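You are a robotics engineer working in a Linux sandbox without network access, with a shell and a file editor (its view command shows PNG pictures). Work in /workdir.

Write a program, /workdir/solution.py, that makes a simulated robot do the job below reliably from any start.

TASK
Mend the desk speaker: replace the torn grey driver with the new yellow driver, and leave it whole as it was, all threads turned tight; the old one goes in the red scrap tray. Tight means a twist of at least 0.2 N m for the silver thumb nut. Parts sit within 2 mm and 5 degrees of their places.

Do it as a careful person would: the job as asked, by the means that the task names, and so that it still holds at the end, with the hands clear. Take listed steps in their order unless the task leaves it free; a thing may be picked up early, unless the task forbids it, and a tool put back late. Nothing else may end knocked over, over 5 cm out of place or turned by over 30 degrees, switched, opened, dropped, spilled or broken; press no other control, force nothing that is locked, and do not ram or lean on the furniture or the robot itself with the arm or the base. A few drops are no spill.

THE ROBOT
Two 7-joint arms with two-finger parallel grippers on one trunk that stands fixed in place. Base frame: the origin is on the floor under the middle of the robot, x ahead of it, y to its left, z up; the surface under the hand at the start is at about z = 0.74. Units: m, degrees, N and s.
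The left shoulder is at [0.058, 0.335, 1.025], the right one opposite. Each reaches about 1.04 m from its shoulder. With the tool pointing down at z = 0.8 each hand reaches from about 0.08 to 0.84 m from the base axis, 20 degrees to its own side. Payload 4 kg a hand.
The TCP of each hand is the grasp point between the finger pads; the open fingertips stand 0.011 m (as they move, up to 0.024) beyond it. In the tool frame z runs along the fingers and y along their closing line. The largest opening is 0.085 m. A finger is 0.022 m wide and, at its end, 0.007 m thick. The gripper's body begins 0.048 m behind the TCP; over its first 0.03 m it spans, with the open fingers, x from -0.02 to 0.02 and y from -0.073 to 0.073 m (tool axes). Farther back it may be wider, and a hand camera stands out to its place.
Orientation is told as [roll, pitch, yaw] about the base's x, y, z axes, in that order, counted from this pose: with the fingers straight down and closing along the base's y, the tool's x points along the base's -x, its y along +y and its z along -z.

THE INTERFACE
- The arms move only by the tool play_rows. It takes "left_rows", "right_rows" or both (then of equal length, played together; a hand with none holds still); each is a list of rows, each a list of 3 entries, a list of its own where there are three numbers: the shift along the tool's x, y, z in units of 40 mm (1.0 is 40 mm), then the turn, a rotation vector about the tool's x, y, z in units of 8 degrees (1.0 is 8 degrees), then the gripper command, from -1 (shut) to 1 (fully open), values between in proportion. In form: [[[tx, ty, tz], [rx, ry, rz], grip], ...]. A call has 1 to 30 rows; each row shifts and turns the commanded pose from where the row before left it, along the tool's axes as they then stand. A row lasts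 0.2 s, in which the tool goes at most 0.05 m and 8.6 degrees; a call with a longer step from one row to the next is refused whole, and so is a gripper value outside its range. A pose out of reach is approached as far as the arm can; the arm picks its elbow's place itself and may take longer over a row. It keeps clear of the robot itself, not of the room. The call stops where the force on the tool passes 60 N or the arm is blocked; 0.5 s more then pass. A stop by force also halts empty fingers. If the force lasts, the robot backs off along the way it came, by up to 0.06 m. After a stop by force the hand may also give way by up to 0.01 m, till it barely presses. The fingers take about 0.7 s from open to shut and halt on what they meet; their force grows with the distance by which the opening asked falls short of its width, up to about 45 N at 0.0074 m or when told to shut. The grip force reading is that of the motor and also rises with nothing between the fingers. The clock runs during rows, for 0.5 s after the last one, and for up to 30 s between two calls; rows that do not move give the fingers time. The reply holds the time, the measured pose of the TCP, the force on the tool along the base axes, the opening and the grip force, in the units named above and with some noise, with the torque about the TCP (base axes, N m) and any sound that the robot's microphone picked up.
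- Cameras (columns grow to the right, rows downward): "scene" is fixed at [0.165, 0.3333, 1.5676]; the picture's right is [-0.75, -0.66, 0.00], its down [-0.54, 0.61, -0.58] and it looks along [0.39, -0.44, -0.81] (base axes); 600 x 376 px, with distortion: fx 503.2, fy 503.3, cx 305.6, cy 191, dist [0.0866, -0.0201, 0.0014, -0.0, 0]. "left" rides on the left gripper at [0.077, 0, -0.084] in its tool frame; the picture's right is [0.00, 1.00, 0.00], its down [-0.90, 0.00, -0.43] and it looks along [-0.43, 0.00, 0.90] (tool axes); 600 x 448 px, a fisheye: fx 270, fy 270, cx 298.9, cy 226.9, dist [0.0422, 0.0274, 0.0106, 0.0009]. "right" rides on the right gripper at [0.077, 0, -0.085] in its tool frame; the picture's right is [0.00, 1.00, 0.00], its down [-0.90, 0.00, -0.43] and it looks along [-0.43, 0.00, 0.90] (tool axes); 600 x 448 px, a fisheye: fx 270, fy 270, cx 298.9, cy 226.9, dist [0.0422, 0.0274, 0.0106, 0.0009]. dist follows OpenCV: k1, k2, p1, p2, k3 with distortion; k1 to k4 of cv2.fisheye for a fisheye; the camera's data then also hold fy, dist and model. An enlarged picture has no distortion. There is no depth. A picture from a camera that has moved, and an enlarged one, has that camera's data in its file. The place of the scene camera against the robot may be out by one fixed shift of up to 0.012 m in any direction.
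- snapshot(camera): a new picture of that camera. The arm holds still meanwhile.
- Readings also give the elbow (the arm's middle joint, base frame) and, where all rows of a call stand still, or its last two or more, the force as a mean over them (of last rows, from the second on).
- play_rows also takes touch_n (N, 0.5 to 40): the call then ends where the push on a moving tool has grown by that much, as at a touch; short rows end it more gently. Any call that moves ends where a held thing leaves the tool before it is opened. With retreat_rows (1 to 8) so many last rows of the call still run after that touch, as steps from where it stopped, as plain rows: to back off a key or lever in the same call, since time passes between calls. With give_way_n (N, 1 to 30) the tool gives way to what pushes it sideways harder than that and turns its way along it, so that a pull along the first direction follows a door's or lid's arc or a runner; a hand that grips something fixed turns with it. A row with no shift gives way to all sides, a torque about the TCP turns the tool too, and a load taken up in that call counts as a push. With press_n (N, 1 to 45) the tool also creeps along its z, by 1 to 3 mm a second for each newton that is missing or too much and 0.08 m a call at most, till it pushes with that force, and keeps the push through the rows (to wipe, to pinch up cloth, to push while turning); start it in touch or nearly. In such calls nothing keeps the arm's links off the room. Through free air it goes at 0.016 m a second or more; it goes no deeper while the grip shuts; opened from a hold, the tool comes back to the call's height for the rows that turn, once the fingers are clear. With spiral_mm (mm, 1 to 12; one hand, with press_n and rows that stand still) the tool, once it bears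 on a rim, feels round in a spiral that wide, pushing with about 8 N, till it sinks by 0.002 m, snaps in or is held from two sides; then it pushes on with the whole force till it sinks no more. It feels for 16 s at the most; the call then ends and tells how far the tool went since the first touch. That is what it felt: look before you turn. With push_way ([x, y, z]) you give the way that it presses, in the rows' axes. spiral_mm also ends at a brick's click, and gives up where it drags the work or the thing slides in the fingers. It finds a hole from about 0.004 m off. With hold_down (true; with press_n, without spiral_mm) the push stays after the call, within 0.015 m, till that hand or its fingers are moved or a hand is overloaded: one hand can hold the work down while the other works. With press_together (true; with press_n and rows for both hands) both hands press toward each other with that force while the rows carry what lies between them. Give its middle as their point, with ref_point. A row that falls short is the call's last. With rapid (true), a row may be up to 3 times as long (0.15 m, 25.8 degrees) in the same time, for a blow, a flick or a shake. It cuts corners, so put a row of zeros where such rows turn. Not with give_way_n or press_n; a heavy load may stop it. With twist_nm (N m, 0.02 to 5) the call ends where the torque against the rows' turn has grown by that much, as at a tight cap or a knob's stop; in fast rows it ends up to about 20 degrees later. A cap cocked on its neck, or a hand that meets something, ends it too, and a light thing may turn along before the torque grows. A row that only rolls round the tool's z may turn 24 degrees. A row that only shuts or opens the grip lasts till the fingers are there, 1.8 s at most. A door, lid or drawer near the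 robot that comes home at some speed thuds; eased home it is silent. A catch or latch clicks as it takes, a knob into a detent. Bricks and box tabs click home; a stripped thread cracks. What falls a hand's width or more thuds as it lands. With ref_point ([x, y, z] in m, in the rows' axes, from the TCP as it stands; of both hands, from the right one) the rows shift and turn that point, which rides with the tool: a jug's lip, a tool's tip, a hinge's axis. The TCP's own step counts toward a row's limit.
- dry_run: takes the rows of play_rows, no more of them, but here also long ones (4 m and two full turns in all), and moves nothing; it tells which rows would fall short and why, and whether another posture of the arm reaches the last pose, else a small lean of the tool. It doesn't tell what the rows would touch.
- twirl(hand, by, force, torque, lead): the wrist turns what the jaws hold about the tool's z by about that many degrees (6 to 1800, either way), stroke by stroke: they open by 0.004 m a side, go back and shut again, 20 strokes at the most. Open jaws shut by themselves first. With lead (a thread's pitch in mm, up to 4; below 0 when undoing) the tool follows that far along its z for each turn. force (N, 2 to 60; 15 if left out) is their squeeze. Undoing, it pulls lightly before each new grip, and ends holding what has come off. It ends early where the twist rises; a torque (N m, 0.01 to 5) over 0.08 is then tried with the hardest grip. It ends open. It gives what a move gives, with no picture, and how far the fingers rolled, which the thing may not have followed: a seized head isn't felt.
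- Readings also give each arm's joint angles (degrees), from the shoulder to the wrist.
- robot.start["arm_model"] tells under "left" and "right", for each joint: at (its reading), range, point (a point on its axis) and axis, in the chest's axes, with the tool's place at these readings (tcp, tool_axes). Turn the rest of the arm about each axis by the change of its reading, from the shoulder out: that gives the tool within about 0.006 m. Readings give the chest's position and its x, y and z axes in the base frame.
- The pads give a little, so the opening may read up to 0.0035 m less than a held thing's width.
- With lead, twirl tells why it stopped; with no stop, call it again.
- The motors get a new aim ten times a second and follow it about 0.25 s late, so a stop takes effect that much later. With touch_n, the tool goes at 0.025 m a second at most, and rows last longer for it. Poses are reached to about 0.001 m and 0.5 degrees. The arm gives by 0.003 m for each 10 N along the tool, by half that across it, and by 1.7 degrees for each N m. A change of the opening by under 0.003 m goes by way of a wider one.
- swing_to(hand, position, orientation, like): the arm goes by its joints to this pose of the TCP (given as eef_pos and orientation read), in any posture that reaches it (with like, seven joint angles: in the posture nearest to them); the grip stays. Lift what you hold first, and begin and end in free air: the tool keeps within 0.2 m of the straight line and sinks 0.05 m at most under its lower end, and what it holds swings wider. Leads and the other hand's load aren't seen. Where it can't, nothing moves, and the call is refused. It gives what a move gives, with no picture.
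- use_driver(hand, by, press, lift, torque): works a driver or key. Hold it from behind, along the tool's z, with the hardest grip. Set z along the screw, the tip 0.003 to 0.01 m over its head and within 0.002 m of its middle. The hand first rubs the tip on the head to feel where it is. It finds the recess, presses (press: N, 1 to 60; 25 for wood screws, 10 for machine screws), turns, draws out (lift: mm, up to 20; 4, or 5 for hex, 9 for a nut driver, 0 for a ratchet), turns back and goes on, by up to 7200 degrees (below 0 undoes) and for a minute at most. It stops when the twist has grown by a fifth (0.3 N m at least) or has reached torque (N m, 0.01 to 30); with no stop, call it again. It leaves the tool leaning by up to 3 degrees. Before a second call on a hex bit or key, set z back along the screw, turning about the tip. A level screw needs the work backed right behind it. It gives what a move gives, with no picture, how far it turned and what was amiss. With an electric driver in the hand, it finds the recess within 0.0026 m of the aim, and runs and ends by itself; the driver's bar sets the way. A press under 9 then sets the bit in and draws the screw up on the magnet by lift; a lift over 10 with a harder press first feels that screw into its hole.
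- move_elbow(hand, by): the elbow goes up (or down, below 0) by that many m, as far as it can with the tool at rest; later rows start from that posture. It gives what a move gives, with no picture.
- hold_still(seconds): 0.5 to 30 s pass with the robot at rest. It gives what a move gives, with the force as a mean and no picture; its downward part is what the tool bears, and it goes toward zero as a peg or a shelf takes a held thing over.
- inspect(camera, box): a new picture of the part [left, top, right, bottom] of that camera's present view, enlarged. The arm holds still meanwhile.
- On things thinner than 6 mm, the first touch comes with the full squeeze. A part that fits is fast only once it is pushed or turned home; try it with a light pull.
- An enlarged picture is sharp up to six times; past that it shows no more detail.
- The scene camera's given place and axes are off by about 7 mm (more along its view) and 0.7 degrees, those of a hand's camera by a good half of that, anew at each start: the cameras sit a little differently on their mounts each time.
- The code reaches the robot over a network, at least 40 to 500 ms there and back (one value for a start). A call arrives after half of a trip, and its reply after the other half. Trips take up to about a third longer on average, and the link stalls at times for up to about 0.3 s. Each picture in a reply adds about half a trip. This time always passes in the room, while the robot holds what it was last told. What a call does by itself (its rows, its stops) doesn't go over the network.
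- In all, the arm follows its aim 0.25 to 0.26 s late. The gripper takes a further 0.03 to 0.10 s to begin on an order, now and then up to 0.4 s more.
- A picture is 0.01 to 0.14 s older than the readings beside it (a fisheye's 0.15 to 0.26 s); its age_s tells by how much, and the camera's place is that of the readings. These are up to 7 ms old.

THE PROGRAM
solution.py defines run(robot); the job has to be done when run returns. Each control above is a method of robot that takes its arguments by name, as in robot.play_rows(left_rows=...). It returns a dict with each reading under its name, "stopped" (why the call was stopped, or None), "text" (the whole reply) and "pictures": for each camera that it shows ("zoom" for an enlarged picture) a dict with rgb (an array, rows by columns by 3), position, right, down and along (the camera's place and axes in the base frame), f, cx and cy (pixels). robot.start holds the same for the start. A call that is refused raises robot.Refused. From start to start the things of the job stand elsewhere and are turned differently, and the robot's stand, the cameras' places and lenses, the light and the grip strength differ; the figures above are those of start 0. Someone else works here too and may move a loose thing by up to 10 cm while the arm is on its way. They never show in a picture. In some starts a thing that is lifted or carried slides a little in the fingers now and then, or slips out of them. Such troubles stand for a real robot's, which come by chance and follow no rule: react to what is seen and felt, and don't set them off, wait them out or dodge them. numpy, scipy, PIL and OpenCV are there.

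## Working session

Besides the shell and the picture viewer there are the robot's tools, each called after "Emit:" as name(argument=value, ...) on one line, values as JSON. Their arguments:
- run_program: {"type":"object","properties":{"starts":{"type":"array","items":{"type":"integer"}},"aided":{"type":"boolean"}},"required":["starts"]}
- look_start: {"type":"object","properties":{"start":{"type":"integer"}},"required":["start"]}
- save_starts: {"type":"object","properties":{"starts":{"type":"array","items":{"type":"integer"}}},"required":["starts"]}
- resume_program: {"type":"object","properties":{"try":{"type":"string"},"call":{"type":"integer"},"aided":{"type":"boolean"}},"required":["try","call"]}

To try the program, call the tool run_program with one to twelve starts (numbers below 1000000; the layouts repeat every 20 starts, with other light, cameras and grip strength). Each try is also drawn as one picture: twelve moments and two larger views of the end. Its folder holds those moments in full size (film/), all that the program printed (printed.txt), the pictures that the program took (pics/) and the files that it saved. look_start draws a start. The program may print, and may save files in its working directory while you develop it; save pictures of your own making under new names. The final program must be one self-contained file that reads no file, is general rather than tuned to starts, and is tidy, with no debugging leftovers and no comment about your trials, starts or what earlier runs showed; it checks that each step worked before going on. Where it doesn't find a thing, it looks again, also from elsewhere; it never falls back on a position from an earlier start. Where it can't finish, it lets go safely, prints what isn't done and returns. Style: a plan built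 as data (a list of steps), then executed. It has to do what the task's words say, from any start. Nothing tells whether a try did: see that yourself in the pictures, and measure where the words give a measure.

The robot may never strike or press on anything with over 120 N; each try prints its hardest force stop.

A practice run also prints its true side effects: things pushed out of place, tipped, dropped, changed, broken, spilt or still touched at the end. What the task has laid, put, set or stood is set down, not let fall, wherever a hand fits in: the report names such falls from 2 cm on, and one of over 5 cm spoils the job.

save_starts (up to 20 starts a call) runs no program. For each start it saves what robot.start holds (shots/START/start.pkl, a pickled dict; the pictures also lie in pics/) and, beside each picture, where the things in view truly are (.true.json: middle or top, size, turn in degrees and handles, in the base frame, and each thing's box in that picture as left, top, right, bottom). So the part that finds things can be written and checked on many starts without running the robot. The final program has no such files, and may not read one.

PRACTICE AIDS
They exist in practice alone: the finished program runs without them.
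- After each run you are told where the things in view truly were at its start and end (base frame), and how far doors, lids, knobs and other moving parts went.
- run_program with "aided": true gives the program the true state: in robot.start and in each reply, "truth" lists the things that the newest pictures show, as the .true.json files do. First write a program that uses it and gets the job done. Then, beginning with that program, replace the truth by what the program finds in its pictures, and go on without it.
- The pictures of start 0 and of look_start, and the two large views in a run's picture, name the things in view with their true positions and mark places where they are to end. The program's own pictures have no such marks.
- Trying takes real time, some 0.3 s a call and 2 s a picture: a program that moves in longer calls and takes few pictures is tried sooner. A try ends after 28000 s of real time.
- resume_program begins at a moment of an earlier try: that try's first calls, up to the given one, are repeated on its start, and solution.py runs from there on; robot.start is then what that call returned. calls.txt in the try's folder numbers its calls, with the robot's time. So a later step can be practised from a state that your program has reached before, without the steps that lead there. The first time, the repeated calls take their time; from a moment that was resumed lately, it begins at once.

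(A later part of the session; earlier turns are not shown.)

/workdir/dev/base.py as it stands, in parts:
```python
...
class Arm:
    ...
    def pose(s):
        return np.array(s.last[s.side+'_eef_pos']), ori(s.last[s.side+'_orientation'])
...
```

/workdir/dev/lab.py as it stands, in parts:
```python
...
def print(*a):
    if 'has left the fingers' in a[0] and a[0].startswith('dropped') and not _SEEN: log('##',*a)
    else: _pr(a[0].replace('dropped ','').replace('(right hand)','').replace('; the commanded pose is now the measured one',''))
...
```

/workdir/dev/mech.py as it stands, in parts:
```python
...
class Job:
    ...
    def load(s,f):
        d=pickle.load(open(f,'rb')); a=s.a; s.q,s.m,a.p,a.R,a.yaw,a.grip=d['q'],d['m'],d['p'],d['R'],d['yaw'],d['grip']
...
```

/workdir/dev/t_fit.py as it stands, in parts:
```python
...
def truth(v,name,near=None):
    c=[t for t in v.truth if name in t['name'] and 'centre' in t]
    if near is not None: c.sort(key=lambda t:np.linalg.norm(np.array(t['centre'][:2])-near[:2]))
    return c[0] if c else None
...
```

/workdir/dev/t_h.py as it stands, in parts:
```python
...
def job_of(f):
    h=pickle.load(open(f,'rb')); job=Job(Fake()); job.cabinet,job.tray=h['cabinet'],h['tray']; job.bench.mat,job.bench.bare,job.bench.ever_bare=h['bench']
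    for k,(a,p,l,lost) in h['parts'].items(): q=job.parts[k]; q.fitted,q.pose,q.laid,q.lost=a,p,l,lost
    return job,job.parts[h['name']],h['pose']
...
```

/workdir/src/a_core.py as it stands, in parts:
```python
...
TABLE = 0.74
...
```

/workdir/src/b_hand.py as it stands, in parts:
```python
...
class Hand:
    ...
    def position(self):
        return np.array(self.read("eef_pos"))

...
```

View /tmp/m.png

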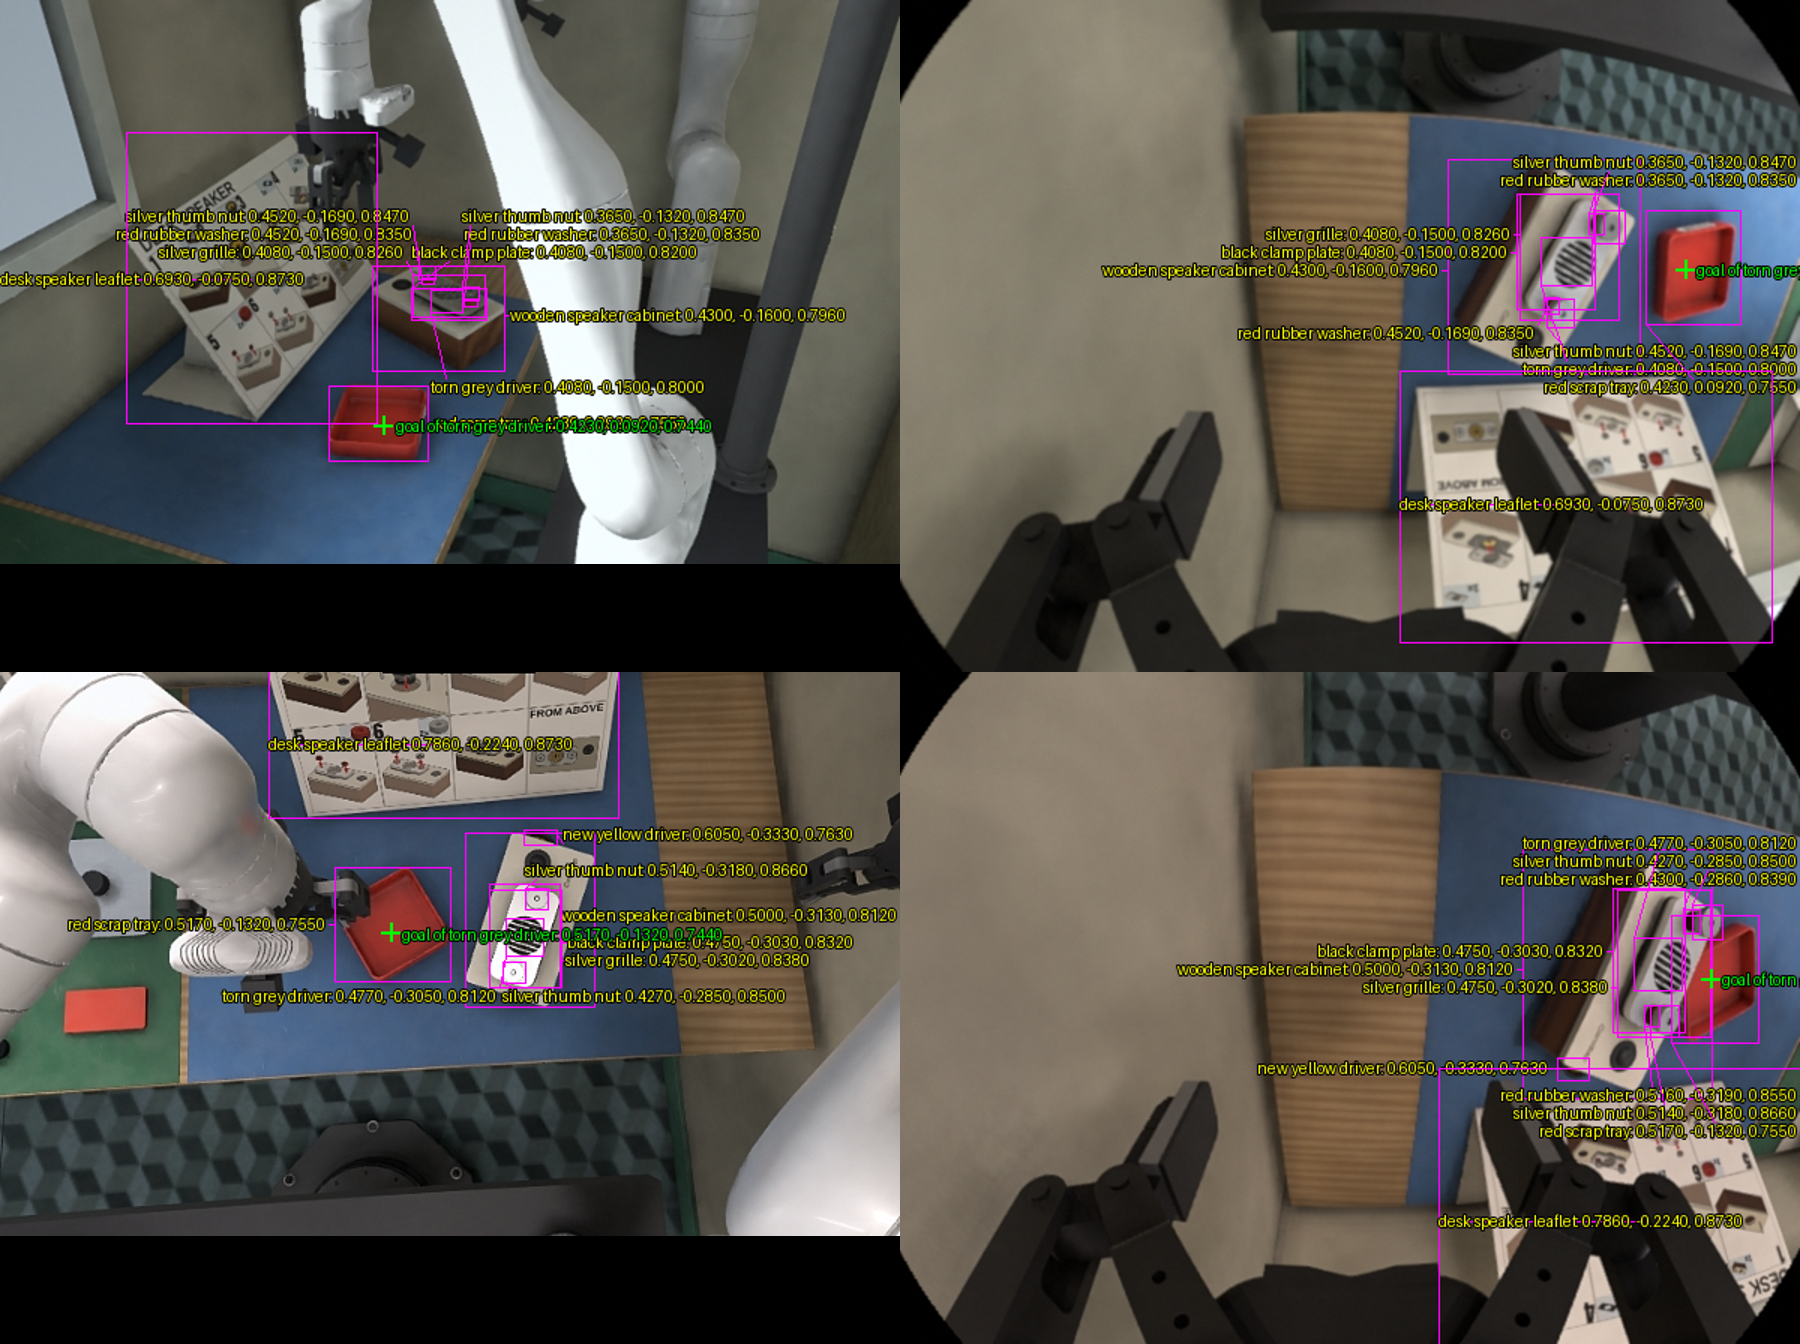

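```bash
cd /workdir; ls runs | tr '\n' ' '; echo; for d in runs/*_start8 runs/*_start108 runs/*start10 runs/*start110 runs/*start228 runs/*start230; do [ -d $d ] && echo "== $d" && ls $d | tr '\n' ' ' && tail -5 $d/printed.txt 2>/dev/null | cut -c1-300; done; cat dev/lib.py
```

```text
002_start0 003_start0 004_start10 004_start7 004_start8 005_start0 006_start0 007_start0 008_start0 009_start0 010_start0 011_start0 012_start0 013_start8 015_start10 015_start8 016_start10 017_start10 018_start7 019_start7 020_start0 020_start1 020_start11 020_start12 020_start2 020_start3 020_start4 020_start5 020_start6 020_start9 021_start0 021_start1 021_start3 021_start7 022_start0 022_start1 022_start13 022_start14 022_start3 022_start5 022_start7 022_start9 023_start9 024_start1 024_start13 024_start7 025_start0 025_start14 025_start15 025_start2 025_start4 025_start5 025_start6 025_start7 026_start0 027_start0 027_start11 027_start12 027_start4 027_start5 027_start6 027_start7 027_start9 028_start0 028_start12 028_start17 028_start5 029_start0 029_start17 029_start5 030_start0 030_start17 030_start5 031_start1 031_start12 031_start13 031_start14 031_start15 031_start17 031_start2 031_start3 032_start0 032_start11 032_start16 032_start4 032_start5 032_start6 032_start7 032_start9 033_start211 033_start212 033_start213 033_start214 033_start215 033_start216 033_start217 033_start218 033_start219 033_start220 034_start214 035_start117 035_start12 035_start214 036_start231 036_start232 036_start233 036_start234 036_start235 036_start236 036_start237 036_start238 036_start239 036_start240 037_start0 037_start1 037_start11 037_start12 037_start14 037_start2 037_start3 037_start4 037_start5 037_start6 037_start7 037_start9 038_start0 038_start1 038_start5 039_start2 040_start11 040_start12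 040_start3 040_start4 040_start7 041_start13 041_start14 041_start6 041_start9 042_start13 042_start14 042_start6 042_start9 043_start13 043_start14 043_start2 043_start6 044_start15 044_start3 044_start4 044_start7 045_start8 046_start10 
== runs/004_start8
calls.txt film.png printed.txt solution.py []
STOP stopped in row 9 (right hand): the arm was blocked; the commanded pose is now the measured one
[]
== runs/013_start8
pics == runs/015_start8
calls.txt film.png printed.txt solution.py z_002_start.pkl z_004_above.pkl z_008_lift.pkl z_010_lift.pkl z_012_lift.pkl z_014_aside.pkl z_017_end.pkl  13 run          23.4 [ 0.4324 -0.2986  0.9254] y-293 e [ 0.6  0.5 -0. ] [-0.  -0.1 -0.1] F [0.1, 1.1, -13.3] T 0.03 g 0.026 45.1 j7 -112.1 el -0.3028  
{'name': 'wooden speaker cabinet', 'centre': [0.413, -0.29, 0.855], 'size': [0.2, 0.11, 0.112], 'yaw': -23.0, 'tilt': 2, 'foot_top_z': [0.796, 0.913]} None
 15 run          27.1 [ 0.4328 -0.299   0.8671] y-293 e [ 0.8 -0.   7.1] [ 0.2  0.6 -0. ] F [0.5, -0.4, -10.6] T -0.06 g 0.026 44.8 j7 -109.1 el -0.2934 STOP in row 14 (right hand): the force on the tool changed by as much as was asked; the commanded pose now  
 16 run          33.1 [ 0.4275 -0.1598  1.001 ] y-155 e [-2.5  0.2  1. ] [-0.3 -0.5 -0.2] F [0.7, 0.0, 0.6] T -0.01 g 0.0391 0.0 j7 -3.4 el -0.302  
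{'name': 'wooden speaker cabinet', 'centre': [0.412, -0.29, 0.796], 'size': [0.2, 0.11, 0.112], 'yaw': -23.0, 'tilt': 0, 'foot_top_z': [0.74, 0.852]} None
== runs/045_start8
pics == runs/004_start10
calls.txt film.png printed.txt solution.py [{'name': 'new yellow driver', 'centre': [0.597, -0.325, 0.759], 'size': [0.056, 0.056, 0.036], 'yaw': -78.0, 'tilt': 5, 'foot_top_z': [0.738, 0.78]}]
STOP stopped in row 12 (right hand): the arm was blocked; the commanded pose is now the measured one
[{'name': 'new yellow driver', 'centre': [0.591, -0.32, 0.763], 'size': [0.056, 0.056, 0.036], 'yaw': -77.0, 'tilt': 7, 'foot_top_z': [0.74, 0.786]}]
== runs/015_start10
calls.txt film.png printed.txt solution.py z_002_start.pkl z_004_above.pkl z_008_lift.pkl z_010_lift.pkl z_012_lift.pkl z_014_aside.pkl z_017_end.pkl  13 run          22.8 [ 0.4736 -0.3018  0.942 ] y-290 e [ 0.2 -0.7 -0.2] [-0.2  0.2 -0. ] F [0.2, -0.4, -12.8] T -0.01 g 0.0269 39.0 j7 -109.8 el -0.307  
{'name': 'wooden speaker cabinet', 'centre': [0.459, -0.296, 0.872], 'size': [0.2, 0.11, 0.112], 'yaw': -19.0, 'tilt': 8, 'foot_top_z': [0.802, 0.941]} {'name': 'new yellow driver', 'centre': [0.561, -0.312, 0.82], 'size': [0.056, 0.056, 0.036], 'yaw': -78.0, 'tilt': 4, 'foot_top_z': [0.799, 0.841]}
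 15 run          26.6 [ 0.4735 -0.3014  0.8808] y-290 e [ 0.1 -0.1 20.8] [-0.2  0.1  0. ] F [0.0, 0.4, -11.1] T -0.02 g 0.0269 38.9 j7 -108.5 el -0.2987 STOP in row 15 (right hand): the force on the tool changed by as much as was asked; the commanded pose now  
 16 run          32.0 [ 0.4958 -0.3086  0.9998] y-177 e [-0.2  0.4 -0.2] [ 0.2  0.  -0.1] F [0.1, 0.1, 0.8] T -0.01 g 0.0404 0.0 j7 -2.3 el -0.3445  
{'name': 'wooden speaker cabinet', 'centre': [0.46, -0.295, 0.81], 'size': [0.2, 0.11, 0.112], 'yaw': -19.0, 'tilt': 8, 'foot_top_z': [0.74, 0.88]} {'name': 'new yellow driver', 'centre': [0.563, -0.312, 0.759], 'size': [0.056, 0.056, 0.036], 'yaw': -78.0, 'tilt': 5, 'foot_top_z': [0.738, 0.781]}
== runs/016_start10
calls.txt film.png printed.txt solution.py z_002_start.pkl z_004_above.pkl z_005_above.pkl z_007_near.pkl z_010_grip.pkl z_012_pull.pkl z_014_pull.pkl z_016_pull.pkl z_018_pull.pkl z_020_pull.pkl z_022_end.pkl      ([0.418, -0.267, 0.81], 10.0, 8) ([0.518, -0.234, 0.76], 6)
 19 run          27.8 [ 0.6409 -0.3412  0.7746] y-201 e [ 0.2 -0.4 -0. ] [ 0.2  0.  -0.1] F [0.9, 0.6, 0.1] T -0.03 g 0.0001 28.2 j7 -24.1 el -0.364  
     ([0.416, -0.267, 0.81], 10.0, 8) ([0.515, -0.235, 0.759], 3)
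 21 run          30.6 [ 0.6411 -0.3422  0.9014] y-201 e [ 0.3 -1.3  1.4] [ 0.2  0.  -0.1] F [-1.1, 0.5, 0.4] T 0.0 g 0.0703 0.1 j7 -23.6 el -0.3681  
     ([0.41, -0.268, 0.811], 10.0, 9) ([0.509, -0.236, 0.762], 7)
== runs/017_start10
calls.txt film.png printed.txt solution.py z_002_above.pkl z_004_near.pkl z_006_grip.pkl z_008_above.pkl z_010_near.pkl z_012_grip.pkl z_014_pull.pkl z_016_pull.pkl z_018_pull.pkl z_020_pull.pkl z_022_end.pkl      ([0.457, -0.29, 0.816], -14.0, 12) ([0.553, -0.302, 0.761], 12)
 19 run          24.5 [ 0.6092 -0.3168  0.7855] y-195 e [-0.   0.7  0.7] [ 0.1 -0.  -0. ] F [0.3, -0.7, 0.2] T 0.01 g 0.0 31.4 j7 -22.3 el -0.3505  
     ([0.457, -0.29, 0.816], -14.0, 12) ([0.553, -0.302, 0.761], 12)
 21 run          27.3 [ 0.6102 -0.3166  0.9021] y-195 e [1.  0.7 2.1] [ 0.1 -0.1  0. ] F [-0.6, 0.0, 1.0] T -0.02 g 0.0704 0.1 j7 -20.9 el -0.3532  
     ([0.457, -0.29, 0.816], -14.0, 12) ([0.553, -0.302, 0.761], 12)
== runs/046_start10
pics import sys,os,json,glob,pickle,time
for f in sorted(glob.glob('/workdir/src/[a-d]_*.py')): exec(compile(open(f).read(),f,'exec'))
np.set_printoptions(precision=4, suppress=True, linewidth=170)
def load(f):
    d=pickle.load(open(f,'rb')); l=d['last']; o=l['right_orientation']
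    v=View(d['pic'],np.array(l['right_eef_pos']),turned(o[2],o[1],o[0])@TOOL_DOWN,l['right_finger_gap']); v.truth=d['truth']; v.name=f.split('/')[-1][2:-4]; v.yaw=o[2]; v.extra=d
    return v
def truth(v,name,near=None):
    c=[t for t in v.truth if name in t['name'] and 'centre' in t]
    if near is not None: c.sort(key=lambda t:np.linalg.norm(np.array(t['centre'][:2])-near[:2]))
    return c[0] if c else None
def draw(v,outline,pose,mount,K=2,im=None):
    if im is None:
        im=cv2.resize(v.data['rgb'],None,fx=K,fy=K,interpolation=cv2.INTER_CUBIC); cv2.putText(im,v.name,(4,24),0,0.9,(0,255,0),2)
    e=find_edges(v,outline,pose,mount,0.001)
    if e:
        uv=v.project(placed(e[0],pose),mount)
        for a,b,n,s in zip(uv,e[1],e[2],e[3]):
            ok=s and abs((a-b)@n)<1.2
            cv2.circle(im,tuple(np.round(((a+.5)*K-.5)*8).astype(int)),12,(0,255,0) if ok else (255,0,255),-1,cv2.LINE_AA,3)
    return im
def sheet(ims,cols=3,W=600,out='/tmp/m.png'):
    ims=[cv2.resize(i,(W,int(W*i.shape[0]/i.shape[1])),interpolation=cv2.INTER_AREA) for i in ims]
    H=max(i.shape[0] for i in ims); ims=[np.pad(i,((0,H-i.shape[0]),(0,0),(0,0))) for i in ims]
    while len(ims)%cols: ims.append(ims[0]*0)
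    cv2.imwrite(out,np.vstack([np.hstack(ims[i:i+cols]) for i in range(0,len(ims),cols)])[...,::-1])
def things(s):
    T={}
    for c in('right','left','scene'):
        for t in json.load(open(f'/workdir/shots/{s}/pics/000_{c}.true.json'))['things']: T.setdefault(t['name'],t)
    return T
def startview(s,side='right'):
    d=pickle.load(open(f'/workdir/shots/{s}/start.pkl','rb')); o=d[side+'_orientation']
    v=View(d['pictures'][side],np.array(d[side+'_eef_pos']),turned(o[2],o[1],o[0])@TOOL_DOWN,d[side+'_finger_gap']); v.name=str(s); v.truth=list(things(s).values()); return v
STARTS=list(range(20))+list(range(100,120))
```

```bash
cd /workdir; cat > /tmp/lay.py <<'E'
import json,glob,numpy as np
for s in range(20):
    T={}
    for ss in (s,100+s):
        for f in glob.glob(f'shots/{ss}/**/*.true.json',recursive=True):
            d=json.load(open(f))
            for t in (d if isinstance(d,list) else d.get('things',d)):
                if isinstance(t,dict): T.setdefault(t['name'],t)
    def p(n):
        for k,t in T.items():
            if n in k: return np.round(t.get('middle',t.get('top')),3), t.get('turn')
        return None
    print(s,'cab',p('cabinet'),'new',p('new yellow'),'tray',p('tray'),'leaf',p('leaflet'))
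E
python3 /tmp/lay.py 2>&1 | cut -c1-260; ls shots/8 shots/8/*
```

```text
Traceback (most recent call last):
  File "/tmp/lay.py", line 13, in <module>
    print(s,'cab',p('cabinet'),'new',p('new yellow'),'tray',p('tray'),'leaf',p('leaflet'))
                  ~^^^^^^^^^^^
  File "/tmp/lay.py", line 11, in p
    if n in k: return np.round(t.get('middle',t.get('top')),3), t.get('turn')
                      ~~~~~~~~^^^^^^^^^^^^^^^^^^^^^^^^^^^^^^^^
TypeError: unsupported operand type(s) for *: 'NoneType' and 'float'
shots/8/start.pkl

shots/8:
pics
start.pkl

shots/8/pics:
000_left.json
000_left.png
000_left.true.json
000_right.json
000_right.png
000_right.true.json
000_scene.json
000_scene.png
000_scene.true.json
```

```bash
cd /workdir; cat dev/t_h.py; echo ------; cat dev/hook.py; echo -----; cat dev/lab.py; echo -----; cat dev/exp040.py; ls -la /tmp/flats.pkl; ls runs/044_start15 | grep -c hunt_flat; ls dev
```

```text
from t_ways import *
def job_of(f):
    h=pickle.load(open(f,'rb')); job=Job(Fake()); job.cabinet,job.tray=h['cabinet'],h['tray']; job.bench.mat,job.bench.bare,job.bench.ever_bare=h['bench']
    for k,(a,p,l,lost) in h['parts'].items(): q=job.parts[k]; q.fitted,q.pose,q.laid,q.lost=a,p,l,lost
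    return job,job.parts[h['name']],h['pose']
if __name__=='__main__':
  for f in sys.argv[1:]:
    job,part,pose=job_of(f); t0=time.time()
    ways=list((flat_ways if part.kind.symmetry else round_ways)(part.kind,pose)); w,room=job.best_way(ways)
    print(f[-22:],part.name,pose,len(ways),'room %.1f'%(room*1e3),w and (round(w.yaw-pose[5])%360,round(w.yaw-bearing(pose)),w.tilt,w.leaving,w.rank),'%.1fs'%(time.time()-t0))
------


# ---- development hook
import pickle, sys, time as _time
np.set_printoptions(precision=4, suppress=True, linewidth=190)
_N=[0]; _TRUTH=[[]]; _LOG=open('log.txt','w'); _T0=_time.time(); _print=print; _SIM=[0]
def log(*a): _print(*a,file=_LOG,flush=True)
def print(*a): _print('%.0f'%_SIM[0],*a); log('##',*a)
class Spy:
    def __init__(s,r): s._r=r; s.start=r.start; s.Refused=r.Refused; _TRUTH[0]=r.start.get('truth',[])
    def __getattr__(s,k):
        f=getattr(s._r,k)
        def g(**kw):
            _N[0]+=1; r=f(**kw); _SIM[0]=r.get('time',_SIM[0])
            if r.get('truth'): _TRUTH[0]=r['truth']
            return r
        return g
def _who(skip=('move','look','circuit','_view2','_play2','_fit2','view','play','_search2','_rec2')):
    f=sys._getframe(1)
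    while f.f_code.co_name in skip: f=f.f_back
    return f.f_code.co_name
_play=Hand.play
def _play2(s,rows,trust=0.3,tag=None,**o):
    aim,axes=s.aim.copy(),s.axes.copy(); out=_play(s,rows,trust,**o); l=s.reply
    log('%3d %-10s %6.1f'%(_N[0],(tag or _who())[:10],l['time']),s.position,'y%.0f'%s.yaw,'e',np.round((s.position-aim)*1e3,1),np.round(Rotation.from_matrix(s.tool@axes.T).as_rotvec(degrees=True),1),'F',s.read('ft_force'),'T',s.read('wrist_torque')[2],'g',s.gap,s.read('grasp_force'),'j7',s.read('joint angles')[6],'el',s.read('elbow')[1],'STOP '+out.split(':',1)[-1][:60] if out else '',l.get('sound') or '')
    tail=l['text'][l['text'].find('chest axes'):].split('\n')[1:]
    tail=[t for t in tail if t.strip() and 'so far' not in t and not t.startswith('stopped') and 'picture' not in t]
    if tail: log('      >',' | '.join(tail)[:300])
    return out
Hand.play=_play2
_view=Hand.view
def _view2(s,box=None,tag=None):
    v=_view(s,box); tag='%03d_%s'%(_N[0],tag or _who()); v.name=tag; v.truth=_TRUTH[0]; j=_JOB[0]
    pickle.dump(dict(pic=v.data,truth=_TRUTH[0],last={k:x for k,x in s.reply.items() if k!='pictures'},mount=j and j.mount,cabinet=j and j.cabinet,held=j and j.held and (j.held.name,j.held_pose()),step=_STEP[0]),open('z_%s.pkl'%tag,'wb'))
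    log('      view',tag,'lens',np.round((np.array(v.data['position'])-v.position)*1e3,1))
    return v
Hand.view=_view2
_JOB=[None]; _STEP=['']
_NAMES={'cabinet':'cabinet','scrap tray':'red scrap','new driver':'yellow driver','old driver':'grey driver','clamp plate':'clamp','grille':'grille','washer':'rubber washer','thumb nut':'silver thumb'}
def true_of(name,near=None):
    c=[t for t in _TRUTH[0] if name in t['name'] and 'centre' in t]
    if near is not None: c.sort(key=lambda t:np.linalg.norm(np.array(t['centre'][:2])-near[:2]))
    return c[0] if c else None
_fit=fit
def _fit2(views,outline,pose,*a,**k):
    p,m,s=_fit(views,outline,pose,*a,**k)
    if _who()=='recognise': return p,m,s
    kind=[x for x in (CABINET,TRAY,NEW_DRIVER,OLD_DRIVER,PLATE,GRILLE,WASHER,NUT) if x.outline is outline]; kind=kind[0].name if kind else '?'
    t=true_of(_NAMES.get(kind,'?'),p)
    log('      fit',getattr(views[-1],'name',''),kind,p,'moved',np.round((p-pose)[:3]*1e3,1),'share %.2f'%s,*(('err',np.round((p[:2]-t['centre'][:2])*1e3,1),'z',t['foot_top_z'][0],'yaw',t['yaw'],'tilt',t['tilt']) if t else ()),*(('mount',m) if len(views)>2 else ()))
    return p,m,s
fit=_fit2
_search=search
def _search2(view,mount,kind,*a,**k):
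    f=_search(view,mount,kind,*a,**k); log('      search',kind.name,[(np.round(p[:2],3).tolist(),round(float(s),2)) for p,s in f]); return f
search=_search2
_rec=recognise
def _rec2(view,mount,kind,places):
    t0=_time.time(); s,p=_rec(view,mount,kind,places); t=true_of(_NAMES[kind.name],places.mean(0) if p is None else p)
    pickle.dump(dict(kind=kind.name,places=places.astype(np.float32)),open('r_%s.pkl'%view.name,'wb'))
    near=t and abs(np.array(t['centre'][:2])-places.mean(0)[:2]).max()<np.ptp(places[:,:2],axis=0).max()/2
    log('      RECOG',view.name,kind.name,'%.2f'%s,p if s>.4 else '',*(('TRUE',t['centre'],t['yaw'],t['tilt']) if near else ()),'%.1fs'%(_time.time()-t0))
    return s,p
recognise=_rec2
_strays=Bench.strays
def _strays2(s,view,mount,boxes,c):
    f=_strays(s,view,mount,boxes,c); pickle.dump(dict(boxes=boxes,bench=(s.mat,s.bare,s.ever_bare)),open('b_%s.pkl'%view.name,'wb')); log('      strays',[np.round(p[:2],3).tolist() for p in f]); return f
Bench.strays=_strays2
if 'Job' in globals():
    _init=Job.__init__
    def _init2(s,robot): _init(s,Spy(robot)); _JOB[0]=s
    Job.__init__=_init2
    _perform=perform
    def perform(job,*step):
        _STEP[0]=describe(*step); log('==',_STEP[0],'sim %.0f real %.0f'%(_SIM[0],_time.time()-_T0)); ok=_perform(job,*step)
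        pickle.dump({k:v for k,v in dict(mount=job.mount,cabinet=job.cabinet,tray=job.tray,parts={n:(p.fitted,p.pose,p.laid,p.raised) for n,p in job.parts.items()},bench=(job.bench.mat,job.bench.bare,job.bench.ever_bare),call=_N[0]).items()},open('s_%03d.pkl'%_N[0],'wb'))
        return ok
-----


def fling(job,part,rng):
    h=job.hand; seat=job.seat(part)
    job.travel(seat,CRUISE+part.drop,job.crosswise())
    while True:
        way=heading(rng.uniform(0,360)); end=seat[:2]+0.17*way
        if .3<end[0]<.58 and apart(end,SHOULDER)>.3: break
    yaw=np.clip(h.yaw+rng.uniform(-70,70),bearing(end)-340,bearing(end)-170)
    rows=h.line(end,yaw=yaw,step=rng.uniform(.02,.04))
    k=int(rng.uniform(0,.5)*len(rows)); h.opening=part.width+0.02; g=h.wait()[0][2]
    rows=[[r[0],r[1],r[2] if i<k else g] for i,r in enumerate(rows)][:k+4]
    h.play(rows,tag='fling'); h.follow(1.0); h.play(h.wait(1,0)+h.wait(6),tag='fling')
def by_wall(job,part,rng):
    h=job.hand
    while True:
        side=rng.choice([-1,1]); xy=job.on_cabinet(rng.uniform(-.06,.04),0)[:2]+side*(0.055+rng.uniform(.3,.65)*part.width)*heading(job.cabinet[5]+90)
        if .3<xy[0]<.58 and apart(xy,SHOULDER)>.3: break
    job.travel(xy,CRUISE+part.drop,job.crosswise()+rng.uniform(-12,12))
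    h.play(h.wait(1,part.width+.02)+h.wait(3),tag='fling'); h.play(h.wait(1,0)+h.wait(4),tag='fling')
def on_mat(job,part,rng):
    h=job.hand; ok=job.bench.bare&job.bench.mat
    free=job.bench.points[ok&(ndimage.distance_transform_edt(ok)>8)][:,:2]; d=np.linalg.norm(free-SHOULDER,axis=1)
    free=free[(d<.6)&(d>.34)&(free[:,0]<.5)&(free[:,0]>.34)&(np.linalg.norm(free-job.cabinet[:2],axis=1)<.27)]
    xy=free[rng.integers(len(free))]; d=heading(rng.uniform(0,360))*0.008
    job.travel(xy-d,CRUISE+part.drop,bearing(xy)-270)
    h.move(h.line(tilt=rng.choice([-20,0,0,20]))); h.opening=part.width+0.02
    h.play(h.line(xy+d,step=0.008)+h.wait(2)); h.play(h.wait(1,0)+h.wait(8))
def rel(job,t):
    if not t: return None
    c=np.array(t['centre']); l=(c[:2]-job.cabinet[:2])@turned(job.cabinet[5])[:2,:2]
    return '(%.0f,%.0f,%.0f t%d y%.0f)'%(l[0]*1e3,l[1]*1e3,(c[2]-TABLE)*1e3,t['tilt'],nearest(t['yaw']-job.cabinet[5],0,180))
def lab(job,name,drops,rng):
    part=job.parts[name]
    for drop in drops:
        state=[0]
        def dropped(job,part):
            if not state[0]: job.fetch(part); state[0]=1; drop(job,part,rng); job.check_held()
        t=_SIM[0]; ok=perform(job,dropped,name)
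        job.hand.opening=max(job.hand.opening,.02); job.travel(job.hand.aim,CRUISE+.05,job.hand.yaw); job.look()
        tr=true_of(_NAMES[part.kind.name],job.seat(part) if part.pose is None else part.pose)
        _print('LAB',name,'ok' if ok else 'FAILED','%.0fs'%(_SIM[0]-t),' '.join(_SEEN),'=> tilt',tr and tr['tilt'],'off %.0f'%(1e3*apart(tr['centre'],part.pose)) if tr else ''); _SEEN.clear()
        if not ok: raise SystemExit
_pr=print
def print(*a):
    if 'has left the fingers' in a[0] and a[0].startswith('dropped') and not _SEEN: log('##',*a)
    else: _pr(a[0].replace('dropped ','').replace('(right hand)','').replace('; the commanded pose is now the measured one',''))
_SEEN=[]; _hunt=Job.hunt
def _hunt2(s,part):
    n=_N[0]
    try: p=_hunt(s,part)
    except Trouble: _SEEN.append('| %d unseen %s'%(n,rel(s,true_of(_NAMES[part.kind.name],part.pose)))); raise
    t=true_of(_NAMES[part.kind.name],p)
    _SEEN.append('| %d %s p%d e%.0f'%(n,rel(s,t),p[4],1e3*apart(p,t['centre']) if t else -1)); log('      FOUND',p,t and (t['centre'],t['tilt']),'calls',_N[0]-n)
    pickle.dump(dict(pose=p,name=part.name,cabinet=s.cabinet,tray=s.tray,parts={k:(p.fitted,p.pose,p.laid,p.lost) for k,p in s.parts.items()},bench=(s.bench.mat,s.bench.bare,s.bench.ever_bare),first=n),open('h_%03d.pkl'%_N[0],'wb'))
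    return p
Job.hunt=_hunt2
_way=Job.best_way
def _way2(s,ways):
    w,room=_way(s,ways); _SEEN.append('%s r%.0f'%(w and '%s%d/%d>%d'%('' if w.width else 'D',w.tilt,w.cant,w.leaving),room*1e3)); log('      WAY',w,room); return w,room
Job.best_way=_way2
_locate=locate
def locate(*a):
    t0=_time.time(); s,p=_locate(*a); log('      LOCATE %.2f'%s,p,'%.1fs'%(_time.time()-t0)); return s,p
def begin(robot):
    job=Job(robot); return job,np.random.default_rng(int(abs(robot.start['right_eef_pos'][1])*1e4))
_sunk=bars_sunk
def bars_sunk(view,mount,pose):
    s=_sunk(view,mount,pose); t=true_of('grille'); d=(view.eye(mount)-pose[:3])@turned(pose[5]); _SEEN.append('sunk%d/%s'%(s,t and t['tilt'])); return s
-----
ATTEMPTS=6
def run(robot):
    job,rng=begin(robot)
    for step in PLAN[:7]:
        if not perform(job,*step): return
    try:
        lab(job,'grille',[fling,by_wall,fling,fling,by_wall],rng)
        lab(job,'clamp plate',[fling,by_wall,fling,fling,by_wall],rng)
    except SystemExit: pass
    job.withdraw()
-rw-r--r-- 1 agent agent 6128744 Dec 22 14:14 /tmp/flats.pkl
80
base.py
ds.py
ed.py
exp007.py
exp010.py
exp012.py
exp014.py
exp016.py
exp023.py
exp024.py
exp026.py
exp028.py
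exp029.py
exp034.py
exp035.py
exp037.py
exp038.py
exp039.py
exp040.py
exp041.py
fit0.py
fit1.py
fit2.py
flat.py
hook.py
lab.py
lib.py
mech.py
mont.py
pk.py
rec2.py
rec3.py
rep.py
restore.py
show.sh
smoke.py
survey_run.py
swivel.py
t_bench.py
t_bias.py
t_cache.py
t_col.py
t_col2.py
t_dims.py
t_dims2.py
t_drag.py
t_fit.py
t_flip.py
t_h.py
t_hand.py
t_inhand.py
t_j7.py
t_joint.py
t_lens.py
t_loc.py
t_near.py
t_nutyaw.py
t_rec.py
t_search.py
t_search2.py
t_set.py
t_show.py
t_sight.py
t_silver.py
t_stats.py
t_stray.py
t_stray2.py
t_up.py
t_wall.py
t_way.py
t_ways.py
t_yel.py
t_yel2.py
t_z.py
topdown.py
```

```bash
cd /workdir; nproc; cat dev/t_ways.py | head -20; for d in runs/038* runs/039* runs/040* runs/044*; do echo $d $(ls $d | grep -c 'hunt_flat') $(ls $d | grep -c '^h_') ; done; grep -h "LOCATE\|FOUND" runs/044_start15/log.txt | cut -c1-200 | head -30
```

```text
2
from lib import *
exec(compile(open('/workdir/src/e_job.py').read(),'e_job','exec'))
last=load(glob.glob('/workdir/runs/037_start0/z_003*')[0]).extra['last']
class Fake:
    class Refused(Exception): pass
    start=last
def setup(x):
    job=Job(Fake()); D=x['D']; job.cabinet,job.tray=x['cab'],D['tray']; job.bench.mat,job.bench.bare,job.bench.ever_bare=D['bench']
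    for k,(f,p,l) in D['parts'].items(): job.parts[k].fitted,job.parts[k].pose,job.parts[k].laid=f,p,l
    part=job.parts['grille' if x['tag'].startswith('grill') else 'clamp plate']; part.lost=True; part.fitted=False
    return job,part
if __name__=='__main__':
  for x in pickle.load(open('/tmp/flats.pkl','rb')):
    job,part=setup(x); pose=x['q'] if x['share']>.5 else x['p']; t0=time.time()
    loc=(pose[:2]-job.cabinet[:2])@turned(job.cabinet[5])[:2,:2]
    txt='%-2s %-6s sh%.2f loc %s z%3.0f r%4.0f p%4.0f y%4.0f'%(x['r'].split('start')[1],x['tag'],x['share'],np.round(loc*1e3),(pose[2]-TABLE)*1e3,pose[3],pose[4],nearest(pose[5]-job.cabinet[5],0,180))
    try:
        w,room=job.best_way(flat_ways(part.kind,pose)) if setattr(part,"pose",pose) is None else 0; l=(w.tip-pose[:3])@axes_of(pose)
        print(txt,'| room %5.1f yaw %4.0f tilt %3.0f cant %3.0f dodge %3.0f along %3.0f h %.0f'%(room*1e3,w.yaw-bearing(w.tip),w.tilt,w.cant,w.leaving,l[0]*1e3,l[2]*1e3),'%.1fs'%(time.time()-t0))
    except Trouble as e: print(txt,e)
runs/038_start0 48 6
runs/038_start1 72 9
runs/038_start5 80 10
runs/039_start2 0 0
runs/040_start11 192 24
runs/040_start12 128 16
runs/040_start3 48 6
runs/040_start4 176 18
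runs/040_start7 176 22
runs/044_start15 80 10
runs/044_start3 56 5
runs/044_start4 112 13
runs/044_start7 56 2
      LOCATE 0.40 [  0.2909  -0.4891   0.7374  10.438    0.7656 177.1366] 3.8s
      FOUND [  0.2909  -0.4891   0.7394  10.438    0.7656 177.1366] ([0.449, -0.229, 0.834], 48) calls 16
      LOCATE 0.48 [  0.2851  -0.4882   0.7319   3.9258  -0.2562 179.4559] 3.0s
      FOUND [  0.2851  -0.4882   0.7339   3.9258  -0.2562 179.4559] ([0.449, -0.229, 0.834], 48) calls 16
      LOCATE 0.45 [ 0.2841 -0.4913  0.7324 -5.4245  1.2765  0.1483] 3.8s
      FOUND [ 0.2841 -0.4913  0.7344 -5.4245  1.2765  0.1483] ([0.449, -0.229, 0.834], 48) calls 16
      LOCATE 0.46 [   0.2917   -0.4868    0.7378    3.6285   -5.1755 -179.2549] 3.6s
      FOUND [   0.2917   -0.4868    0.7398    3.6285   -5.1755 -179.2549] ([0.449, -0.229, 0.834], 48) calls 16
      LOCATE 0.45 [  0.2868  -0.4889   0.7321   1.1712   1.4494 179.4066] 3.5s
      FOUND [  0.2868  -0.4889   0.7341   1.1712   1.4494 179.4066] ([0.449, -0.229, 0.834], 48) calls 16
      LOCATE 0.48 [ 0.2851 -0.4894  0.7314 -4.0594  0.3111 -0.0398] 2.9s
      FOUND [ 0.2851 -0.4894  0.7334 -4.0594  0.3111 -0.0398] ([0.449, -0.229, 0.834], 48) calls 16
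      LOCATE 0.44 [ 0.2968 -0.4914  0.7347 -7.9537 -1.1064  1.1511] 2.9s
      FOUND [ 0.2968 -0.4914  0.7367 -7.9537 -1.1064  1.1511] ([0.449, -0.229, 0.834], 48) calls 16
      LOCATE 0.45 [ 0.2858 -0.4865  0.7313 -3.2785  0.8735  0.4064] 2.9s
      FOUND [ 0.2858 -0.4865  0.7333 -3.2785  0.8735  0.4064] ([0.449, -0.229, 0.834], 48) calls 16
      LOCATE 0.45 [ 0.2933 -0.4885  0.7312 -4.2218  0.2348  0.4345] 3.6s
      FOUND [ 0.2933 -0.4885  0.7332 -4.2218  0.2348  0.4345] ([0.449, -0.229, 0.834], 48) calls 16
      LOCATE 0.46 [  0.2912  -0.4887   0.7359   0.7924  -6.8045 178.2449] 2.7s
      FOUND [  0.2912  -0.4887   0.7379   0.7924  -6.8045 178.2449] ([0.449, -0.229, 0.834], 48) calls 16
```

```bash
cd /workdir; cat > dev/flatset.py <<'E'
from t_h import *
def cases():
    for d in sorted(glob.glob('/workdir/runs/038*')+glob.glob('/workdir/runs/040*')+glob.glob('/workdir/runs/044*')):
        fs=sorted(glob.glob(d+'/z_*_hunt_flat.pkl'),key=lambda f:int(f.split('/z_')[1].split('_')[0]))
        hs=sorted(glob.glob(d+'/h_*.pkl'),key=lambda f:int(f.split('/h_')[1][:-4]))
        hn=[int(f.split('/h_')[1][:-4]) for f in hs]
        for i in range(0,len(fs)-7,8):
            n=int(fs[i+7].split('/z_')[1].split('_')[0])
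            h=hs[int(np.argmin([abs(n-k) for k in hn]))]
            yield d.split('/')[-1]+':%d'%n,fs[i:i+8],h
def load_case(fs,h):
    views=[load(f) for f in fs]; job,part,_=job_of(h); e=views[-1].extra
    job.mount,job.cabinet=e['mount'],e['cabinet']
    name='grille' if 'grille' in e['step'] else 'clamp plate'; part=job.parts[name]
    t=None
    for v in views: t=truth(v,'grille' if name=='grille' else 'clamp') or t
    # the place the circuit was round
    part.pose=np.array([*np.mean([v.position[:2] for v in views],0),TABLE,0,0,0]); part.lost=True
    return job,part,views,t
if __name__=='__main__':
    for tag,fs,h in cases():
        job,part,views,t=load_case(fs,h); print(tag,part.name,t and (t['centre'],t['tilt']),part.pose[:2])
E
cd dev && python3 flatset.py | awk '{print}' | wc -l; python3 flatset.py | grep -v ", 0) \|, 180) " | cut -c1-110
```

```text
153
038_start0:308 clamp plate ([0.469, -0.08, 0.815], 16) [ 0.4329 -0.1744]
038_start1:146 grille ([0.51, -0.212, 0.753], 162) [ 0.4891 -0.2098]
038_start1:167 grille ([0.512, -0.267, 0.753], 162) [ 0.5162 -0.271 ]
038_start1:188 grille ([0.514, -0.32, 0.753], 162) [ 0.5173 -0.3267]
038_start5:282 grille ([0.373, -0.197, 0.843], 17) [ 0.4473 -0.1749]
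038_start5:320 clamp plate ([0.514, -0.173, 0.748], 172) [ 0.4415 -0.1518]
038_start5:341 clamp plate ([0.521, -0.125, 0.748], 169) [ 0.5181 -0.1178]
038_start5:364 clamp plate ([0.503, -0.116, 0.749], 171) [ 0.5242 -0.1262]
038_start5:400 clamp plate ([0.376, -0.18, 0.838], 155) [ 0.3817 -0.0924]
040_start11:690 clamp plate ([0.368, 0.116, 0.748], 175) [0.4057 0.0773]
040_start11:801 clamp plate ([0.412, -0.113, 0.834], 22) [ 0.4184 -0.2112]
040_start11:838 clamp plate ([0.422, -0.111, 0.838], 25) [ 0.5011 -0.0545]
040_start12:150 grille ([0.453, -0.151, 0.834], 47) [ 0.5609 -0.1031]
040_start12:172 grille ([0.453, -0.151, 0.834], 47) [ 0.4551 -0.1514]
040_start12:336 grille ([0.3, -0.081, 0.749], 5) [ 0.4269 -0.0344]
040_start12:476 clamp plate ([0.362, -0.088, 0.75], 171) [ 0.3872 -0.0864]
040_start12:497 clamp plate ([0.329, -0.052, 0.75], 171) [ 0.3618 -0.0473]
040_start12:537 clamp plate ([0.45, -0.141, 0.816], 171) [ 0.5143 -0.0997]
040_start12:574 clamp plate ([0.458, -0.126, 0.814], 171) [ 0.5391 -0.0618]
040_start12:613 clamp plate ([0.491, -0.219, 0.748], 175) [ 0.4877 -0.2133]
040_start12:634 clamp plate ([0.517, -0.261, 0.747], 175) [ 0.5252 -0.2712]
040_start3:304 grille ([0.507, 0.112, 0.768], 162) [ 0.4286 -0.019 ]
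040_start4:189 grille ([0.565, -0.019, 0.751], 14) [ 0.575  -0.0054]
040_start4:210 grille ([0.565, -0.019, 0.751], 14) [0.5747 0.0113]
040_start4:231 grille ([0.565, -0.018, 0.751], 14) [0.575  0.0103]
040_start4:252 grille ([0.566, -0.016, 0.751], 14) [0.567  0.0194]
040_start4:273 grille ([0.578, 0.014, 0.751], 14) [0.5671 0.0212]
040_start4:294 grille ([0.581, 0.051, 0.751], 14) [0.5604 0.0509]
040_start4:318 grille ([0.594, -0.001, 0.751], 14) [ 0.5736 -0.0076]
040_start4:339 grille ([0.592, 0.016, 0.751], 14) [0.5631 0.0399]
040_start4:360 grille ([0.588, 0.061, 0.751], 8) [0.5588 0.0531]
040_start4:381 grille ([0.59, 0.032, 0.752], 7) [ 0.5687 -0.0007]
040_start4:420 grille ([0.584, 0.083, 0.752], 164) [0.5163 0.0175]
040_start4:441 grille ([0.571, 0.031, 0.751], 166) [0.5537 0.0205]
040_start4:549 grille ([0.462, -0.023, 0.834], 41) [ 0.5438 -0.0829]
040_start7:147 grille ([0.417, -0.128, 0.833], 32) [ 0.4267 -0.2336]
040_start7:187 grille ([0.499, -0.148, 0.769], 25) [ 0.4789 -0.1585]
040_start7:208 grille ([0.497, -0.151, 0.769], 25) [ 0.541  -0.1121]
040_start7:229 grille ([0.496, -0.155, 0.769], 25) [ 0.5384 -0.1145]
040_start7:250 grille ([0.495, -0.159, 0.769], 24) [ 0.5375 -0.1184]
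040_start7:271 grille ([0.495, -0.163, 0.769], 25) [ 0.5372 -0.1224]
040_start7:292 grille ([0.494, -0.167, 0.769], 25) [ 0.5374 -0.1261]
040_start7:313 grille ([0.493, -0.17, 0.769], 25) [ 0.5358 -0.131 ]
040_start7:334 grille ([0.492, -0.172, 0.769], 25) [ 0.5352 -0.1328]
040_start7:358 grille ([0.5, -0.226, 0.769], 25) [ 0.5095 -0.2288]
040_start7:418 grille ([0.52, -0.065, 0.747], 5) [ 0.5526 -0.0474]
040_start7:439 grille ([0.53, -0.055, 0.747], 5) [ 0.5535 -0.0287]
040_start7:460 grille ([0.537, -0.042, 0.747], 5) [ 0.5516 -0.0114]
040_start7:481 grille ([0.559, -0.006, 0.747], 5) [ 0.5549 -0.0005]
040_start7:502 grille ([0.573, 0.039, 0.747], 5) [0.5523 0.0361]
040_start7:523 grille ([0.585, 0.081, 0.747], 4) [0.5529 0.0691]
040_start7:544 grille ([0.587, 0.126, 0.747], 3) [0.5467 0.0907]
040_start7:568 grille ([0.584, 0.135, 0.747], 2) [0.5432 0.1074]
040_start7:592 grille ([0.587, 0.136, 0.747], 2) [0.5468 0.0898]
040_start7:613 grille ([0.587, 0.137, 0.747], 2) [0.5425 0.11  ]
040_start7:637 grille ([0.587, 0.14, 0.747], 2) [0.5478 0.0911]
044_start15:147 grille ([0.449, -0.229, 0.834], 48) [ 0.4243 -0.32  ]
044_start15:168 grille ([0.449, -0.229, 0.834], 48) [ 0.374  -0.4513]
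044_start15:190 grille ([0.449, -0.229, 0.834], 48) [ 0.3506 -0.4443]
044_start15:211 grille ([0.449, -0.229, 0.834], 48) [ 0.3373 -0.4677]
044_start15:235 grille ([0.449, -0.229, 0.834], 48) [ 0.3525 -0.4433]
044_start15:256 grille ([0.449, -0.229, 0.834], 48) [ 0.3719 -0.4513]
044_start15:279 grille ([0.449, -0.229, 0.834], 48) [ 0.3508 -0.4441]
044_start15:300 grille ([0.449, -0.229, 0.834], 48) [ 0.3469 -0.4574]
044_start15:324 grille ([0.449, -0.229, 0.834], 48) [ 0.3512 -0.4433]
044_start15:345 grille ([0.449, -0.229, 0.834], 48) [ 0.376  -0.4513]
044_start3:240 grille ([0.591, -0.14, 0.764], 133) [ 0.5599 -0.2568]
044_start3:259 grille ([0.591, -0.14, 0.764], 133) [ 0.4929 -0.1438]
044_start3:281 grille ([0.591, -0.14, 0.764], 133) [ 0.5545 -0.1672]
044_start3:304 grille ([0.591, -0.14, 0.764], 133) [ 0.5463 -0.1656]
044_start3:323 grille ([0.591, -0.14, 0.764], 133) [ 0.4926 -0.1428]
044_start4:144 grille ([0.569, 0.017, 0.751], 14) [ 0.546  -0.0971]
044_start4:276 grille ([0.469, -0.023, 0.834], 48) [ 0.5432 -0.0863]
044_start4:297 grille ([0.469, -0.023, 0.834], 48) [0.4365 0.003 ]
044_start4:337 grille ([0.431, 0.002, 0.845], 17) [ 0.4039 -0.0711]
044_start4:377 grille ([0.326, -0.076, 0.752], 165) [ 0.3897 -0.038 ]
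044_start4:398 grille ([0.317, -0.11, 0.752], 165) [ 0.36   -0.1074]
044_start4:462 clamp plate ([0.465, 0.019, 0.815], 12) [0.5063 0.067 ]
044_start4:594 clamp plate ([0.429, 0.002, 0.825], 10) [ 0.4188 -0.081 ]
044_start4:631 clamp plate ([0.313, -0.076, 0.749], 173) [ 0.3949 -0.0741]
044_start7:149 grille ([0.418, -0.128, 0.834], 34) [ 0.4279 -0.2349]
044_start7:189 grille ([0.518, -0.126, 0.766], 20) [ 0.4765 -0.1629]
044_start7:229 grille ([0.487, -0.054, 0.768], 90) [ 0.5099 -0.0506]
044_start7:248 grille ([0.487, -0.054, 0.768], 90) [ 0.4207 -0.0662]
044_start7:267 grille ([0.487, -0.054, 0.768], 90) [ 0.421  -0.0651]
044_start7:286 grille ([0.487, -0.054, 0.768], 90) [ 0.4208 -0.0652]
044_start7:305 grille ([0.487, -0.054, 0.768], 90) [ 0.4213 -0.0655]
```

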